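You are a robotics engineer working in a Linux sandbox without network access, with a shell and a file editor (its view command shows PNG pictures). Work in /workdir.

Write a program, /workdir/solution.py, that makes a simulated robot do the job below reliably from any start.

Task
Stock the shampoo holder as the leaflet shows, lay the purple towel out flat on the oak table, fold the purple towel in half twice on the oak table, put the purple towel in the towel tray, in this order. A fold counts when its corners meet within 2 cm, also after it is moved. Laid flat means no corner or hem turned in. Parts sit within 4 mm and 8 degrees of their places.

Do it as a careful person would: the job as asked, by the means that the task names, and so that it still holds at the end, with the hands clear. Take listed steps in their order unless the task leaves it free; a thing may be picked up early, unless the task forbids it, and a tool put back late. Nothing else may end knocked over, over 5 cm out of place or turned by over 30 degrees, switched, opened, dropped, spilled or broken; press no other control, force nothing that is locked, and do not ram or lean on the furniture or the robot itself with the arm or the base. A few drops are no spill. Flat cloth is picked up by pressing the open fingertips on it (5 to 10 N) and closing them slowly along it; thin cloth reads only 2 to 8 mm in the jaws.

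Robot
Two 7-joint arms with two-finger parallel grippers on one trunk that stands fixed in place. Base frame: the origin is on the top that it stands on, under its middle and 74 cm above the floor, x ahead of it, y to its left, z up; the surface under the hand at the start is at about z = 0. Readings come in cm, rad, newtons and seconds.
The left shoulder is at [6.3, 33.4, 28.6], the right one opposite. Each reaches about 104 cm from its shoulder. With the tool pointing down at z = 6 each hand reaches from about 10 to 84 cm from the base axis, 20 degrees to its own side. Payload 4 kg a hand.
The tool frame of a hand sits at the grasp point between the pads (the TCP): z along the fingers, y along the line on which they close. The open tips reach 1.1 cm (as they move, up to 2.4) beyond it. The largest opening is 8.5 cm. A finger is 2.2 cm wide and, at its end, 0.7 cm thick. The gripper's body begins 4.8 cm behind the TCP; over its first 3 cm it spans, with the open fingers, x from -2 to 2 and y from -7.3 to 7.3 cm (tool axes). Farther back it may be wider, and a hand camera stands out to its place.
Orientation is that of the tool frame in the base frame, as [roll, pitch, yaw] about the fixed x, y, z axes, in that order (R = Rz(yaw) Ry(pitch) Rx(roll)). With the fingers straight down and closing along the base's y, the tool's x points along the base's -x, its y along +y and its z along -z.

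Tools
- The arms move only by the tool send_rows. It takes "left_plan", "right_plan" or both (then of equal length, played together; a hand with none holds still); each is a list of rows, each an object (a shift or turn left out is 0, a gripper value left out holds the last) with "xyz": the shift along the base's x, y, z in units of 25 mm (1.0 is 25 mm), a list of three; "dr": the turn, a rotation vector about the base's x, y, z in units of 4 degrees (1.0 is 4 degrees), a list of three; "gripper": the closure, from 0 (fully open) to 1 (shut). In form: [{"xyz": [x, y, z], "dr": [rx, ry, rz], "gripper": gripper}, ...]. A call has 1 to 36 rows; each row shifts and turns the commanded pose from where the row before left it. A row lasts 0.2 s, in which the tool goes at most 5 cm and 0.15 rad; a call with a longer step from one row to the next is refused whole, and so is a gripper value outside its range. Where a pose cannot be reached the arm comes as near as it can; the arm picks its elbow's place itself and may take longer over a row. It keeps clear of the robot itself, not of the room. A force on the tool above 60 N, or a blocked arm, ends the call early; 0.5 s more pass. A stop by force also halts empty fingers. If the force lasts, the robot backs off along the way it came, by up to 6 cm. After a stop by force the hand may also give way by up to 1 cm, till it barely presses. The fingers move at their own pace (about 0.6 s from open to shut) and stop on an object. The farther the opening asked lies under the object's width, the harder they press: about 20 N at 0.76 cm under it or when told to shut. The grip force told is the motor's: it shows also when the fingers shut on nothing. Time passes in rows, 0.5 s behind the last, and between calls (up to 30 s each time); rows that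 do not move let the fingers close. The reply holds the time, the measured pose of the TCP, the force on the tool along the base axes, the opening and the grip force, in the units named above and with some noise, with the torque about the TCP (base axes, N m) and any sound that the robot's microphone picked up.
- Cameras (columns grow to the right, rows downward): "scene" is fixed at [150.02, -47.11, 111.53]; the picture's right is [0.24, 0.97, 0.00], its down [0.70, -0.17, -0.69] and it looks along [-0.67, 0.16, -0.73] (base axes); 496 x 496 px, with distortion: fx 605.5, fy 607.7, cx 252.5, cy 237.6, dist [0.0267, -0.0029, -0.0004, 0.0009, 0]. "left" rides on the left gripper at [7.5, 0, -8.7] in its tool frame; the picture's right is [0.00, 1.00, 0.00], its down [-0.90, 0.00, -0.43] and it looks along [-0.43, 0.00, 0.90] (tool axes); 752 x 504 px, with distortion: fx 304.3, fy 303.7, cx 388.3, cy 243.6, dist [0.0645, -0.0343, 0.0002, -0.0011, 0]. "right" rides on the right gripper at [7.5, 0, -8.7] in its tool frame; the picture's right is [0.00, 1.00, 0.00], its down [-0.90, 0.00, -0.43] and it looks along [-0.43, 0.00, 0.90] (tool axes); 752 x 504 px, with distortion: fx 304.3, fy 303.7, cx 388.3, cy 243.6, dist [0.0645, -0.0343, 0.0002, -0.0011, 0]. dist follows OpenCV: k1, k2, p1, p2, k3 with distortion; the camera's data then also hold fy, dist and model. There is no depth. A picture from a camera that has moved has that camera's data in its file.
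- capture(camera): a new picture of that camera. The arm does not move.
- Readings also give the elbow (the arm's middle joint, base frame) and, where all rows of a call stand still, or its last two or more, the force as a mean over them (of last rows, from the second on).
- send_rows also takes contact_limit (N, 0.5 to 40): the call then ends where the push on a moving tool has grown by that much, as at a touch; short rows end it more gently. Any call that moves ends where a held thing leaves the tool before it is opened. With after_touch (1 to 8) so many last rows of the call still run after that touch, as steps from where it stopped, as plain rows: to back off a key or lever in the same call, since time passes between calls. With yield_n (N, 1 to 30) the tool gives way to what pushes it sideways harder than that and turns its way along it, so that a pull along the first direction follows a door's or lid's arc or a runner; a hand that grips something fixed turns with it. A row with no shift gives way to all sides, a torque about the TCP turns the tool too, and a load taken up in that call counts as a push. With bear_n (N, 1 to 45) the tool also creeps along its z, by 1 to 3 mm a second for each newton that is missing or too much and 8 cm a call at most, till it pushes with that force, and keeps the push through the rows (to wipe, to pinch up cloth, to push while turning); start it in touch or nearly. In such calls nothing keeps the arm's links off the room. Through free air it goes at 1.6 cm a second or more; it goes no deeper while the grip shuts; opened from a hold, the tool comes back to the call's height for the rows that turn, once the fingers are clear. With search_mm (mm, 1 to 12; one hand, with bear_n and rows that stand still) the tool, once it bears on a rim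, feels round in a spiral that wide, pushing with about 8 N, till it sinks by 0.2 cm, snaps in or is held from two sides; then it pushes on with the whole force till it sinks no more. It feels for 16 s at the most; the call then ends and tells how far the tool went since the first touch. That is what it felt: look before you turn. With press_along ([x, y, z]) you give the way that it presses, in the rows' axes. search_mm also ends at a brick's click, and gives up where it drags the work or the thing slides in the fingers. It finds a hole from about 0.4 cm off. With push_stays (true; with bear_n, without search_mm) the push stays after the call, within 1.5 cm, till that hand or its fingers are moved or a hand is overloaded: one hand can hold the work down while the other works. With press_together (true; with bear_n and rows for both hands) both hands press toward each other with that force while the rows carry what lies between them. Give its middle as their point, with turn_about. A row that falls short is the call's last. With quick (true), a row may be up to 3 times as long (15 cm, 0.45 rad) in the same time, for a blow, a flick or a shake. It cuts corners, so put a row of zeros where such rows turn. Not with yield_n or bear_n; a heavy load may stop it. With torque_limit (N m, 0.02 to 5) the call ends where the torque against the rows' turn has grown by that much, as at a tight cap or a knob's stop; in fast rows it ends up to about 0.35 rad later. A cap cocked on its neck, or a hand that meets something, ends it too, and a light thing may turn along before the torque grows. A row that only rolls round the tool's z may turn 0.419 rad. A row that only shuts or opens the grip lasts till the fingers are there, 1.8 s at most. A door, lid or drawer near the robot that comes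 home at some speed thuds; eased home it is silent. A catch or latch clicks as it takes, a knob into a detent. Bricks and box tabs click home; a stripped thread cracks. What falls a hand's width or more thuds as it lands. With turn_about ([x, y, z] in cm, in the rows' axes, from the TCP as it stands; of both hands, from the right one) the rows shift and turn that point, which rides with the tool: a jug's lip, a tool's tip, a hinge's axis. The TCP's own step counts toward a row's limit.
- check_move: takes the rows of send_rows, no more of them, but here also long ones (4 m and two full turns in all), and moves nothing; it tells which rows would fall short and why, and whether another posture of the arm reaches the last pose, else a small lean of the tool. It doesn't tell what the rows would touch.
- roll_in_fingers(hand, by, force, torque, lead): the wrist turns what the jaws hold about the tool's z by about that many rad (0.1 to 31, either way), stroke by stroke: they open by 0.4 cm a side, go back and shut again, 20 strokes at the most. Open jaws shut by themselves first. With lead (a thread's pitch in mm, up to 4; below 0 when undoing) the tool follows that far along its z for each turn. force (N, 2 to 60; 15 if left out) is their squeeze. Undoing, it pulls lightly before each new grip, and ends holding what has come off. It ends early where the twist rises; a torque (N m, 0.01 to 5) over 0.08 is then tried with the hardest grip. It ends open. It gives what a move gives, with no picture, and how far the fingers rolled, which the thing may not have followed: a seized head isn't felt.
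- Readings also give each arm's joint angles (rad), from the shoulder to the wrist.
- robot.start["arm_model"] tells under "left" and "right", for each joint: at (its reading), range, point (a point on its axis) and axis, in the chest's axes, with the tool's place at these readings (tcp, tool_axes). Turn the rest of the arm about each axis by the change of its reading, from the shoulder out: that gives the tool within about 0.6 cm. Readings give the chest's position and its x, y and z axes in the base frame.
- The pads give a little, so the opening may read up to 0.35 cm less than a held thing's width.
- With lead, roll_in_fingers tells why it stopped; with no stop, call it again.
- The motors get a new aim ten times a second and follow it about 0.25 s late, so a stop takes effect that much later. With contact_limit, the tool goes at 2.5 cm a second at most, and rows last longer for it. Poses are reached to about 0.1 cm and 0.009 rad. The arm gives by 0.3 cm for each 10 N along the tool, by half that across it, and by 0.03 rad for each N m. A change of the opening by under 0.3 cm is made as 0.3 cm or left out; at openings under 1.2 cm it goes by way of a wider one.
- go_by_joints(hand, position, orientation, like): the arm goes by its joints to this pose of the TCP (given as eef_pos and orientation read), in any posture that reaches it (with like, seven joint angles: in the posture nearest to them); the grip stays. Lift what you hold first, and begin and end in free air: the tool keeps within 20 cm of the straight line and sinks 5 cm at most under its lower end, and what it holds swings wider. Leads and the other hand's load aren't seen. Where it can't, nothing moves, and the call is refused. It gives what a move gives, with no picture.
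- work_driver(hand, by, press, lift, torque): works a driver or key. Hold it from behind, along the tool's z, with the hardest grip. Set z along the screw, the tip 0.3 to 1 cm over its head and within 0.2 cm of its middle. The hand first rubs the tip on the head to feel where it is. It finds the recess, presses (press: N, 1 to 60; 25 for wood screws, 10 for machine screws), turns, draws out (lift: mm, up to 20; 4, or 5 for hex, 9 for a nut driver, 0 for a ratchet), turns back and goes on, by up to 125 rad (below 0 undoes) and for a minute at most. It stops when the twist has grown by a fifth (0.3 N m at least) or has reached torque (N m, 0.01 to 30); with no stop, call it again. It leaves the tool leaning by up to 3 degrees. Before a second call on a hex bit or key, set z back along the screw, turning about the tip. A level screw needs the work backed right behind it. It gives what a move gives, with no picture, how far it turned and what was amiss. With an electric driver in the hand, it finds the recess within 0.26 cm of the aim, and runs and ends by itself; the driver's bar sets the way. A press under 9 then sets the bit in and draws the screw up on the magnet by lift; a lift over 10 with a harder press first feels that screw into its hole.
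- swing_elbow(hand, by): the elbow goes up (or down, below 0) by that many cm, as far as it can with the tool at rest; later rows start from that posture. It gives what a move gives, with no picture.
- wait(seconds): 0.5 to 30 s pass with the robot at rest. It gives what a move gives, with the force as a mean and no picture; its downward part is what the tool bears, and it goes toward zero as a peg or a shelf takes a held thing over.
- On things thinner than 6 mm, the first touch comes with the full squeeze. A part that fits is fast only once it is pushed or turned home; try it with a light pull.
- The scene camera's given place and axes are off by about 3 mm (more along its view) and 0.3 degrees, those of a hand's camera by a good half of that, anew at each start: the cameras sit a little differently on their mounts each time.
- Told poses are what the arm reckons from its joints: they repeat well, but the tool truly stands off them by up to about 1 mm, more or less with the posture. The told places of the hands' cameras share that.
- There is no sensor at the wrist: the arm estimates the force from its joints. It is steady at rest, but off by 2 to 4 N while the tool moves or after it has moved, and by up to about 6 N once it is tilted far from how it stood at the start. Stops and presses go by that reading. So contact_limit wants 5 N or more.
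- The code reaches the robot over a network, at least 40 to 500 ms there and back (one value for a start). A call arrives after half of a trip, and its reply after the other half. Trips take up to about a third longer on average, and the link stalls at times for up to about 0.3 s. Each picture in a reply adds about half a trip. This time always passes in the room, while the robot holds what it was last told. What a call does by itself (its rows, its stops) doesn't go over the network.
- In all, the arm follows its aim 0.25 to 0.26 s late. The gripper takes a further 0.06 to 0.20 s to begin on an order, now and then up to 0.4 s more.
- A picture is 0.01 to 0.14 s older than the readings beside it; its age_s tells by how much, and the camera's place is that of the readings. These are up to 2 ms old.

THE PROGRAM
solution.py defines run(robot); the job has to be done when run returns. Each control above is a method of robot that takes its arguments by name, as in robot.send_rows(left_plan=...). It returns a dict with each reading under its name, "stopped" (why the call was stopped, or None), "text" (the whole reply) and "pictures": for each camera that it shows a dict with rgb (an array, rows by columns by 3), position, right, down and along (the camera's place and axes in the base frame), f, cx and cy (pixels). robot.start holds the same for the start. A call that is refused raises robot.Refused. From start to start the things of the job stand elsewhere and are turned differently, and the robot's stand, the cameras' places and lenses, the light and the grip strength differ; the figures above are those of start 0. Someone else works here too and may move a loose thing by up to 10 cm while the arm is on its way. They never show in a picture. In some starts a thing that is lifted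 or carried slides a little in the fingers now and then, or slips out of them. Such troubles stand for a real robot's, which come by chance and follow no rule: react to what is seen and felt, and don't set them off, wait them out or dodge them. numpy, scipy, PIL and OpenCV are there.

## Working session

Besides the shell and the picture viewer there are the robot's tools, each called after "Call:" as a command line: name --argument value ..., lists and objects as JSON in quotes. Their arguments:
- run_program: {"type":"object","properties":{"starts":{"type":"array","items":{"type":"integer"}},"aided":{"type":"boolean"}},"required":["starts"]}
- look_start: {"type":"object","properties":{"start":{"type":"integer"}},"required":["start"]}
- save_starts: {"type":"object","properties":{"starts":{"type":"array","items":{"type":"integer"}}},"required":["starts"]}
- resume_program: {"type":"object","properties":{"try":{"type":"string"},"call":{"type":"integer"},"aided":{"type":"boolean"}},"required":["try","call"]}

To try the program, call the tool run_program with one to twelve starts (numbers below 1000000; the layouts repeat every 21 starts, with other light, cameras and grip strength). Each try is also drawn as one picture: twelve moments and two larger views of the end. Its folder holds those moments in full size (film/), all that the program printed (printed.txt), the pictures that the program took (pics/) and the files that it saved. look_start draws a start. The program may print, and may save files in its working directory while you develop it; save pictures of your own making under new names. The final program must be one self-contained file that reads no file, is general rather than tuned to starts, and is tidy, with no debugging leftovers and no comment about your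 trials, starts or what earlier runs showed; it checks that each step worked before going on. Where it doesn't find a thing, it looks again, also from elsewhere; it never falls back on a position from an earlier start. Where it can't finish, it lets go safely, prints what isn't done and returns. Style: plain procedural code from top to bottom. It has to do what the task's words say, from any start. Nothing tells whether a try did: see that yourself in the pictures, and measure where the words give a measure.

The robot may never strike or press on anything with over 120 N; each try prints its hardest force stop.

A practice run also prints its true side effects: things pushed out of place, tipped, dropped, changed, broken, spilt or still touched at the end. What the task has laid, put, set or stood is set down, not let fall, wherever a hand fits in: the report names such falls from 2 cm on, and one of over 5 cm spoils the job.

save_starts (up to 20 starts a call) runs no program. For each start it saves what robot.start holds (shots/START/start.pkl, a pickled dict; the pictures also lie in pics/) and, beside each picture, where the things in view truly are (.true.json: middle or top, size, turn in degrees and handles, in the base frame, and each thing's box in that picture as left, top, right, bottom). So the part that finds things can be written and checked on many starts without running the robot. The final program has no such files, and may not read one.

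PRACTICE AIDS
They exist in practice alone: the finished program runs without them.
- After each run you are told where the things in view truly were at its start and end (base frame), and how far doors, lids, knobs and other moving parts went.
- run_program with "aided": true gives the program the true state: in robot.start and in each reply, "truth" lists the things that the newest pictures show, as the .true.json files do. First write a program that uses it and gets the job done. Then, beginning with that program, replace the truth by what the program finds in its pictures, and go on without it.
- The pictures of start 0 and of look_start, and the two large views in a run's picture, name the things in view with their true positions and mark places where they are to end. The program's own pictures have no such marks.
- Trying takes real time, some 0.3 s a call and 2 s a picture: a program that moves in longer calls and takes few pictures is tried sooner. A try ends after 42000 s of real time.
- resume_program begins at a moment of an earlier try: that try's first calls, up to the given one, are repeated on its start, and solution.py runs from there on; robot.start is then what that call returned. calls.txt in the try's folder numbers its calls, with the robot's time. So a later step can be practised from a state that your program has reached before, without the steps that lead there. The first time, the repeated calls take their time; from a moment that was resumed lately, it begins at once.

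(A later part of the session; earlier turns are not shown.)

Call:
run_program --starts '[13,12,6,8,2,1,9,19,10,0,5,18]' --aided true

```text
start 13: the program ran to its end; ended at 869 s after 476 calls; force stops 0; side effects: none; picture: runs/053_start13/film.png
truly, at the start (base frame, cm): shampoo holder middle [51.8, -18.1, 1.5], turned -31.0 degrees; small shampoo bottle middle [74.7, -21.3, 5.8], turned 55.0 degrees; small rinse bottle middle [65.0, -33.8, 5.8], turned 133.0 degrees; scalp tonic bottle middle [58.0, -1.1, 5.8], turned -32.0 degrees; small mask tub middle [67.5, -46.5, 2.1], turned -95.0 degrees; scalp brush middle [70.4, -10.6, 2.4], turned 153.0 degrees; purple towel middle [61.2, 14.9, 2.1], its own corners [[64.0, 16.3, 0.3], [70.8, 10.0, 1.8], [69.2, 9.5, 4.8], [44.6, 10.6, 0.7]], 30% lying open; oak table top [49.8, 9.0, 0.0], turned 90.0 degrees; towel tray top [68.0, 45.5, 0.5], turned 90.0 degrees; shampoo holder leaflet middle [26.7, -9.9, 13.3], turned 97.0 degrees
truly, at the end (base frame, cm): shampoo holder middle [51.8, -18.1, 1.5], turned -31.0 degrees; small shampoo bottle middle [74.7, -21.3, 5.8], turned 55.0 degrees; small rinse bottle middle [65.0, -33.8, 5.8], turned 133.0 degrees; scalp tonic bottle middle [58.0, -1.1, 5.8], turned -32.0 degrees; small mask tub middle [67.5, -46.5, 2.1], turned -95.0 degrees; scalp brush middle [70.4, -10.6, 2.4], turned 153.0 degrees; purple towel middle [69.2, 46.3, 1.9], its own corners [[77.4, 40.1, 0.7], [79.4, 40.0, 2.8], [79.2, 40.3, 3.4], [77.8, 40.4, 4.1]], 25% lying open; oak table top [49.8, 9.0, 0.0], turned 90.0 degrees; towel tray top [68.0, 45.5, 0.5], turned 90.0 degrees; towel tray middle [68.0, 45.5, 1.1], turned 90.0 degrees

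start 12: the program ran to its end; ended at 729 s after 362 calls; force stops 0; side effects: none; picture: runs/053_start12/film.png
truly, at the start (base frame, cm): shampoo holder middle [49.7, -35.6, 1.5], turned -96.0 degrees; small shampoo bottle middle [50.4, -16.1, 5.8], turned -6.0 degrees; small rinse bottle middle [67.3, -37.8, 5.8], turned -93.0 degrees; scalp tonic bottle middle [86.1, -24.5, 5.8], turned 149.0 degrees; small mask tub middle [67.5, -27.4, 2.1], turned 160.0 degrees; scalp brush middle [62.9, -52.2, 2.4], turned -82.0 degrees; purple towel middle [61.7, -3.5, 2.1], its own corners [[64.2, -1.7, 0.3], [71.9, -8.1, 1.2], [70.1, -8.3, 4.8], [45.5, -8.7, 0.7]], 29% lying open; oak table top [49.7, -1.0, 0.0], turned 90.0 degrees; towel tray top [68.0, 35.5, 0.5], turned 90.0 degrees; shampoo holder leaflet middle [28.3, -25.3, 13.3], turned 96.0 degrees; towel tray middle [68.0, 35.5, 1.1], turned 90.0 degrees
truly, at the end (base frame, cm): shampoo holder middle [49.7, -35.6, 1.5], turned -96.0 degrees; small shampoo bottle middle [50.4, -16.1, 5.8], turned -6.0 degrees; small rinse bottle middle [67.3, -37.8, 5.8], turned -93.0 degrees; scalp tonic bottle middle [86.1, -24.5, 5.8], turned 149.0 degrees; small mask tub middle [67.5, -27.4, 2.1], turned 160.0 degrees; scalp brush middle [62.9, -52.2, 2.4], turned -82.0 degrees; purple towel middle [34.3, 32.1, 0.3], its own corners [[20.8, 53.8, 0.3], [47.4, 54.0, 0.7], [47.3, 10.7, 0.3], [22.3, 10.0, 0.3]], 99% lying open; oak table top [49.7, -1.0, 0.0], turned 90.0 degrees; towel tray top [68.0, 35.5, 0.5], turned 90.0 degrees; towel tray middle [68.0, 35.5, 1.1], turned 90.0 degrees; shampoo holder leaflet middle [28.3, -25.3, 13.3], turned 96.0 degrees

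start 6: the program ran to its end; ended at 723 s after 357 calls; force stops 0; side effects: none; picture: runs/053_start6/film.png
truly, at the start (base frame, cm): shampoo holder middle [56.6, -16.7, 1.5], turned -129.0 degrees; small shampoo bottle middle [83.9, -24.4, 5.8], turned 129.0 degrees; small rinse bottle middle [46.7, -34.1, 5.8], turned -75.0 degrees; scalp tonic bottle middle [76.5, -29.5, 5.8], turned -37.0 degrees; small mask tub middle [62.8, -33.1, 2.1], turned -77.0 degrees; scalp brush middle [74.3, -39.1, 2.4], turned -149.0 degrees; purple towel middle [66.2, 6.5, 2.1], its own corners [[69.6, 7.5, 0.3], [74.8, 0.0, 3.2], [72.4, -1.0, 4.5], [49.1, 8.1, 0.7]], 29% lying open; oak table top [49.8, 4.0, 0.0], turned 90.0 degrees; towel tray top [68.0, 40.5, 0.5], turned 90.0 degrees; shampoo holder leaflet middle [31.5, -19.6, 13.3], turned 90.0 degrees
truly, at the end (base frame, cm): shampoo holder middle [56.6, -16.7, 1.5], turned -129.0 degrees; small shampoo bottle middle [83.9, -24.4, 5.8], turned 129.0 degrees; small rinse bottle middle [46.7, -34.1, 5.8], turned -75.0 degrees; scalp tonic bottle middle [76.5, -29.5, 5.8], turned -37.0 degrees; small mask tub middle [62.8, -33.1, 2.1], turned -77.0 degrees; scalp brush middle [74.3, -39.1, 2.4], turned -149.0 degrees; purple towel middle [28.4, 37.5, 1.2], its own corners [[33.6, 14.0, 0.3], [29.1, 30.0, 0.3], [25.5, 61.3, 0.4], [36.5, 51.2, 0.6]], 44% lying open; oak table top [49.8, 4.0, 0.0], turned 90.0 degrees; towel tray top [68.0, 40.5, 0.5], turned 90.0 degrees; shampoo holder leaflet middle [31.5, -19.6, 13.3], turned 90.0 degrees

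start 8: the program ran to its end; ended at 743 s after 387 calls; force stops 0; side effects: none; picture: runs/053_start8/film.png
truly, at the start (base frame, cm): shampoo holder middle [49.6, -29.7, 1.5], turned -79.0 degrees; small shampoo bottle middle [80.9, -43.6, 5.8], turned 7.0 degrees; small rinse bottle middle [75.0, -50.2, 5.8], turned -126.0 degrees; scalp tonic bottle middle [66.7, -37.0, 5.8], turned 169.0 degrees; small mask tub middle [74.8, -21.6, 2.1], turned -6.0 degrees; scalp brush middle [65.1, -24.4, 2.4], turned 51.0 degrees; purple towel middle [61.4, 1.9, 2.1], its own corners [[64.5, 2.7, 0.3], [70.1, -4.0, 2.2], [68.1, -4.8, 5.0], [44.0, -0.8, 0.8]], 31% lying open; oak table top [49.8, 4.0, 0.0], turned 90.0 degrees; towel tray top [68.0, 40.5, 0.5], turned 90.0 degrees; shampoo holder leaflet middle [26.6, -28.5, 13.3], turned 90.0 degrees
truly, at the end (base frame, cm): shampoo holder middle [49.6, -29.7, 1.5], turned -79.0 degrees; small shampoo bottle middle [80.9, -43.6, 5.8], turned 7.0 degrees; small rinse bottle middle [75.0, -50.2, 5.8], turned -126.0 degrees; scalp tonic bottle middle [66.7, -37.0, 5.8], turned 169.0 degrees; small mask tub middle [74.8, -21.6, 2.1], turned -6.0 degrees; scalp brush middle [65.1, -24.4, 2.4], turned 51.0 degrees; purple towel middle [32.3, 35.0, 1.0], its own corners [[39.2, 15.6, 0.5], [19.2, 22.2, 0.3], [31.0, 59.8, 0.3], [23.5, 37.7, 0.5]], 51% lying open; oak table top [49.8, 4.0, 0.0], turned 90.0 degrees; towel tray top [68.0, 40.5, 0.5], turned 90.0 degrees; shampoo holder leaflet middle [26.6, -28.5, 13.3], turned 90.0 degrees; towel tray middle [68.0, 40.5, 1.1], turned 90.0 degrees

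start 2: the program ran to its end; ended at 726 s after 294 calls; force stops 0; side effects: none; picture: runs/053_start2/film.png
truly, at the start (base frame, cm): shampoo holder middle [57.8, -24.8, 1.5], turned -141.0 degrees; small shampoo bottle middle [62.6, -3.7, 5.8], turned 175.0 degrees; small rinse bottle middle [73.7, -34.7, 5.8], turned -20.0 degrees; scalp tonic bottle middle [49.6, 1.6, 5.8], turned -165.0 degrees; small mask tub middle [75.1, -11.6, 2.1], turned 146.0 degrees; scalp brush middle [75.5, -25.8, 2.4], turned 100.0 degrees; purple towel middle [59.7, 17.1, 2.2], its own corners [[63.6, 16.7, 0.3], [65.7, 8.3, 2.5], [63.6, 8.0, 3.9], [42.9, 22.4, 0.7]], 29% lying open; oak table top [49.8, 19.0, 0.0], turned 90.0 degrees; towel tray top [68.0, 55.5, 0.5], turned 90.0 degrees; shampoo holder leaflet middle [33.6, -8.6, 13.3], turned 92.0 degrees; towel tray middle [68.0, 55.5, 1.1], turned 90.0 degrees
truly, at the end (base frame, cm): shampoo holder middle [57.8, -24.8, 1.5], turned -141.0 degrees; small shampoo bottle middle [62.6, -3.7, 5.8], turned 175.0 degrees; small rinse bottle middle [73.7, -34.7, 5.8], turned -20.0 degrees; scalp tonic bottle middle [49.6, 1.6, 5.8], turned -165.0 degrees; small mask tub middle [75.1, -11.6, 2.1], turned 146.0 degrees; scalp brush middle [75.5, -25.8, 2.4], turned 100.0 degrees; purple towel middle [32.3, 48.6, 1.3], its own corners [[30.6, 27.6, 0.4], [31.7, 46.2, 0.2], [36.3, 61.0, 0.3], [27.5, 41.4, 0.3]], 44% lying open; oak table top [49.8, 19.0, 0.0], turned 90.0 degrees; towel tray top [68.0, 55.5, 0.5], turned 90.0 degrees; towel tray middle [68.0, 55.5, 1.1], turned 90.0 degrees

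start 1: the program ran to its end; ended at 853 s after 460 calls; force stops 0; side effects: none; picture: runs/053_start1/film.png
truly, at the start (base frame, cm): shampoo holder middle [50.1, -29.2, 1.5], turned -70.0 degrees; small shampoo bottle middle [71.2, -28.0, 5.8], turned 10.0 degrees; small rinse bottle middle [64.3, -33.6, 5.8], turned 174.0 degrees; scalp tonic bottle middle [46.9, -13.5, 5.8], turned 113.0 degrees; small mask tub middle [64.9, -45.0, 2.1], turned -85.0 degrees; scalp brush middle [76.7, -3.6, 2.4], turned -68.0 degrees; purple towel middle [64.3, 11.5, 2.1], its own corners [[67.2, 12.3, 0.3], [72.4, 5.2, 2.8], [70.3, 4.5, 4.1], [46.3, 11.0, 0.7]], 31% lying open; oak table top [49.8, 9.0, 0.0], turned 90.0 degrees; towel tray top [68.0, 45.5, 0.5], turned 90.0 degrees; shampoo holder leaflet middle [27.8, -25.0, 13.3], turned 94.0 degrees; towel tray middle [68.0, 45.5, 1.1], turned 90.0 degrees
truly, at the end (base frame, cm): shampoo holder middle [50.1, -29.2, 1.5], turned -70.0 degrees; small shampoo bottle middle [71.2, -28.0, 5.8], turned 10.0 degrees; small rinse bottle middle [64.3, -33.6, 5.8], turned 174.0 degrees; scalp tonic bottle middle [46.9, -13.5, 5.8], turned 113.0 degrees; small mask tub middle [64.9, -45.0, 2.1], turned -85.0 degrees; scalp brush middle [76.7, -3.6, 2.4], turned -68.0 degrees; purple towel middle [66.8, 47.7, 2.1], its own corners [[77.2, 42.0, 1.0], [73.2, 38.6, 0.7], [75.6, 41.2, 0.8], [78.4, 44.3, 0.8]], 25% lying open; oak table top [49.8, 9.0, 0.0], turned 90.0 degrees; towel tray top [67.9, 45.5, 0.5], turned 90.0 degrees; towel tray middle [67.9, 45.5, 1.1], turned 90.0 degrees; shampoo holder leaflet middle [27.8, -25.0, 13.3], turned 94.0 degrees

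start 9: the program ran to its end; ended at 754 s after 328 calls; force stops 0; side effects: none; picture: runs/053_start9/film.png
truly, at the start (base frame, cm): shampoo holder middle [55.1, -7.7, 1.5], turned -173.0 degrees; small shampoo bottle middle [80.9, -20.1, 5.8], turned 145.0 degrees; small rinse bottle middle [68.6, -23.3, 5.8], turned 115.0 degrees; scalp tonic bottle middle [64.9, -34.2, 5.8], turned 108.0 degrees; small mask tub middle [68.9, -1.9, 2.1], turned -178.0 degrees; scalp brush middle [77.1, -29.9, 2.4], turned 63.0 degrees; purple towel middle [61.9, 10.1, 2.0], its own corners [[65.4, 10.2, 0.3], [67.9, 2.0, 2.8], [66.5, 2.3, 4.6], [45.0, 14.5, 0.8]], 31% lying open; oak table top [49.8, 14.0, 0.0], turned 90.0 degrees; towel tray top [68.0, 50.5, 0.5], turned 90.0 degrees; shampoo holder leaflet middle [27.1, -6.5, 13.3], turned 90.0 degrees
truly, at the end (base frame, cm): shampoo holder middle [55.1, -7.7, 1.5], turned -173.0 degrees; small shampoo bottle middle [80.9, -20.1, 5.8], turned 145.0 degrees; small rinse bottle middle [68.6, -23.3, 5.8], turned 115.0 degrees; scalp tonic bottle middle [64.9, -34.2, 5.8], turned 108.0 degrees; small mask tub middle [68.9, -1.9, 2.1], turned -178.0 degrees; scalp brush middle [77.1, -29.9, 2.4], turned 63.0 degrees; purple towel middle [30.1, 42.9, 0.8], its own corners [[25.6, 17.7, 0.3], [33.6, 36.5, 0.3], [31.7, 67.9, 0.4], [36.8, 53.1, 0.3]], 57% lying open; oak table top [49.8, 14.0, 0.0], turned 90.0 degrees; towel tray top [68.0, 50.5, 0.5], turned 90.0 degrees; towel tray middle [68.0, 50.5, 1.1], turned 90.0 degrees

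start 19: the simulator could not run this start; take another

start 10: the program ran to its end; ended at 724 s after 315 calls; force stops 0; side effects: none; picture: runs/053_start10/film.png
truly, at the start (base frame, cm): shampoo holder middle [50.8, -27.5, 1.5], turned 178.0 degrees; small shampoo bottle middle [71.0, -54.4, 5.8], turned 102.0 degrees; small rinse bottle middle [71.0, -37.8, 5.8], turned -63.0 degrees; scalp tonic bottle middle [85.0, -29.6, 5.8], turned -78.0 degrees; small mask tub middle [63.1, -14.8, 2.1], turned -160.0 degrees; scalp brush middle [70.9, -27.8, 2.4], turned -139.0 degrees; purple towel middle [64.5, 3.7, 2.1], its own corners [[68.3, 3.8, 0.3], [71.1, -4.7, 3.2], [68.5, -5.1, 4.4], [47.8, 8.6, 0.7]], 29% lying open; oak table top [49.8, -1.0, 0.0], turned 90.0 degrees; towel tray top [68.0, 35.5, 0.5], turned 90.0 degrees
truly, at the end (base frame, cm): shampoo holder middle [50.8, -27.5, 1.5], turned 178.0 degrees; small shampoo bottle middle [71.0, -54.4, 5.8], turned 102.0 degrees; small rinse bottle middle [71.0, -37.8, 5.8], turned -63.0 degrees; scalp tonic bottle middle [85.0, -29.6, 5.8], turned -78.0 degrees; small mask tub middle [63.1, -14.8, 2.1], turned -160.0 degrees; scalp brush middle [70.9, -27.8, 2.4], turned -139.0 degrees; purple towel middle [34.0, 34.7, 1.1], its own corners [[35.6, 23.1, 0.5], [25.6, 18.5, 0.3], [30.7, 52.9, 0.4], [41.9, 41.2, 1.9]], 54% lying open; oak table top [49.8, -1.0, 0.0], turned 90.0 degrees; towel tray top [68.0, 35.5, 0.5], turned 90.0 degrees; towel tray middle [68.0, 35.5, 1.1], turned 90.0 degrees

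start 0: the program ran to its end; ended at 910 s after 436 calls; force stops 0; side effects: none; picture: runs/053_start0/film.png
truly, at the start (base frame, cm): shampoo holder middle [52.1, -43.3, 1.5], turned 18.0 degrees; small shampoo bottle middle [47.0, -20.2, 5.8], turned -91.0 degrees; small rinse bottle middle [83.6, -37.1, 5.8], turned -33.0 degrees; scalp tonic bottle middle [71.3, -24.8, 5.8], turned -2.0 degrees; small mask tub middle [71.7, -48.1, 2.1], turned 42.0 degrees; scalp brush middle [57.2, -13.7, 2.4], turned 52.0 degrees; purple towel middle [29.9, -10.4, 2.1], its own corners [[32.3, -7.9, 0.3], [40.0, -11.4, 2.7], [38.8, -13.5, 4.5], [15.0, -20.2, 0.8]], 31% lying open; oak table top [28.8, -22.1, 0.0], turned 135.0 degrees; shampoo holder leaflet middle [34.9, -60.6, 13.3], turned 129.0 degrees
truly, at the end (base frame, cm): shampoo holder middle [52.1, -43.3, 1.5], turned 18.0 degrees; small shampoo bottle middle [47.0, -20.2, 5.8], turned -91.0 degrees; small rinse bottle middle [83.6, -37.1, 5.8], turned -33.0 degrees; scalp tonic bottle middle [71.3, -24.8, 5.8], turned -2.0 degrees; small mask tub middle [71.7, -48.1, 2.1], turned 42.0 degrees; scalp brush middle [57.2, -13.7, 2.4], turned 52.0 degrees; purple towel middle [16.7, 17.2, 2.0], its own corners [[28.1, 19.1, 0.9], [26.9, 18.6, 0.7], [27.1, 16.8, 2.6], [28.4, 18.7, 1.5]], 25% lying open; oak table top [28.8, -22.1, 0.0], turned 135.0 degrees; towel tray top [15.9, 16.6, 0.5], turned 135.0 degrees; towel tray middle [15.9, 16.6, 1.1], turned 135.0 degrees; shampoo holder leaflet middle [34.9, -60.6, 13.3], turned 129.0 degrees

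start 5: the program ran to its end; ended at 775 s after 354 calls; force stops 0; side effects: none; picture: runs/053_start5/film.png
truly, at the start (base frame, cm): shampoo holder middle [52.4, -45.7, 1.5], turned -53.0 degrees; small shampoo bottle middle [55.8, -24.9, 5.8], turned 27.0 degrees; small rinse bottle middle [48.6, -19.8, 5.8], turned -9.0 degrees; scalp tonic bottle middle [67.2, -37.4, 5.8], turned -55.0 degrees; small mask tub middle [72.4, -47.6, 2.1], turned -179.0 degrees; scalp brush middle [59.9, -17.5, 2.4], turned -56.0 degrees; purple towel middle [38.2, -17.8, 2.2], its own corners [[39.0, -14.9, 0.3], [48.2, -14.0, 1.9], [47.4, -15.5, 5.0], [30.4, -33.6, 0.8]], 30% lying open; oak table top [28.8, -22.1, 0.0], turned 135.0 degrees; towel tray top [15.9, 16.6, 0.5], turned 135.0 degrees; shampoo holder leaflet middle [26.0, -55.1, 13.3], turned 136.0 degrees
truly, at the end (base frame, cm): shampoo holder middle [52.4, -45.7, 1.5], turned -53.0 degrees; small shampoo bottle middle [55.8, -24.9, 5.8], turned 27.0 degrees; small rinse bottle middle [48.6, -19.8, 5.8], turned -9.0 degrees; scalp tonic bottle middle [67.2, -37.4, 5.8], turned -55.0 degrees; small mask tub middle [72.4, -47.6, 2.1], turned -179.0 degrees; scalp brush middle [59.9, -17.5, 2.4], turned -56.0 degrees; purple towel middle [15.4, 16.9, 1.8], its own corners [[3.6, 14.8, 0.9], [3.4, 13.6, 1.6], [4.6, 12.9, 2.1], [5.9, 14.4, 3.1]], 25% lying open; oak table top [28.8, -22.1, 0.0], turned 135.0 degrees; towel tray top [15.9, 16.6, 0.5], turned 135.0 degrees; towel tray middle [15.9, 16.6, 1.1], turned 135.0 degrees; shampoo holder leaflet middle [26.0, -55.1, 13.3], turned 136.0 degrees

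start 18: the program ran to its end; ended at 750 s after 365 calls; force stops 0; side effects: none; picture: runs/053_start18/film.png
truly, at the start (base frame, cm): shampoo holder middle [58.5, -46.9, 1.5], turned -14.0 degrees; small shampoo bottle middle [52.6, -29.7, 5.8], turned -66.0 degrees; small rinse bottle middle [71.4, -17.2, 5.8], turned -135.0 degrees; scalp tonic bottle middle [48.1, -20.5, 5.8], turned -157.0 degrees; small mask tub middle [57.5, -8.9, 2.1], turned -178.0 degrees; scalp brush middle [76.1, -32.7, 2.4], turned 74.0 degrees; purple towel middle [36.4, -10.1, 2.0], its own corners [[38.9, -8.8, 0.3], [48.5, -11.6, 3.7], [44.6, -15.1, 3.6], [19.3, -13.9, 0.7]], 30% lying open; oak table top [28.8, -22.1, 0.0], turned 135.0 degrees; towel tray top [15.9, 16.6, 0.5], turned 135.0 degrees; shampoo holder leaflet middle [34.3, -54.0, 13.3], turned 136.0 degrees; towel tray middle [15.9, 16.6, 1.1], turned 135.0 degrees
truly, at the end (base frame, cm): shampoo holder middle [58.5, -46.9, 1.5], turned -14.0 degrees; small shampoo bottle middle [52.6, -29.7, 5.8], turned -66.0 degrees; small rinse bottle middle [71.4, -17.2, 5.8], turned -135.0 degrees; scalp tonic bottle middle [48.1, -20.5, 5.8], turned -157.0 degrees; small mask tub middle [57.5, -8.9, 2.1], turned -178.0 degrees; scalp brush middle [76.1, -32.7, 2.4], turned 74.0 degrees; purple towel middle [25.9, -1.6, 1.3], its own corners [[40.2, 18.6, 0.9], [39.5, -5.2, 2.9], [21.2, -10.5, 0.3], [10.6, -12.1, 3.3]], 42% lying open; oak table top [28.8, -22.1, 0.0], turned 135.0 degrees; towel tray top [15.9, 16.6, 0.5], turned 135.0 degrees; towel tray middle [15.9, 16.6, 1.1], turned 135.0 degrees
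```

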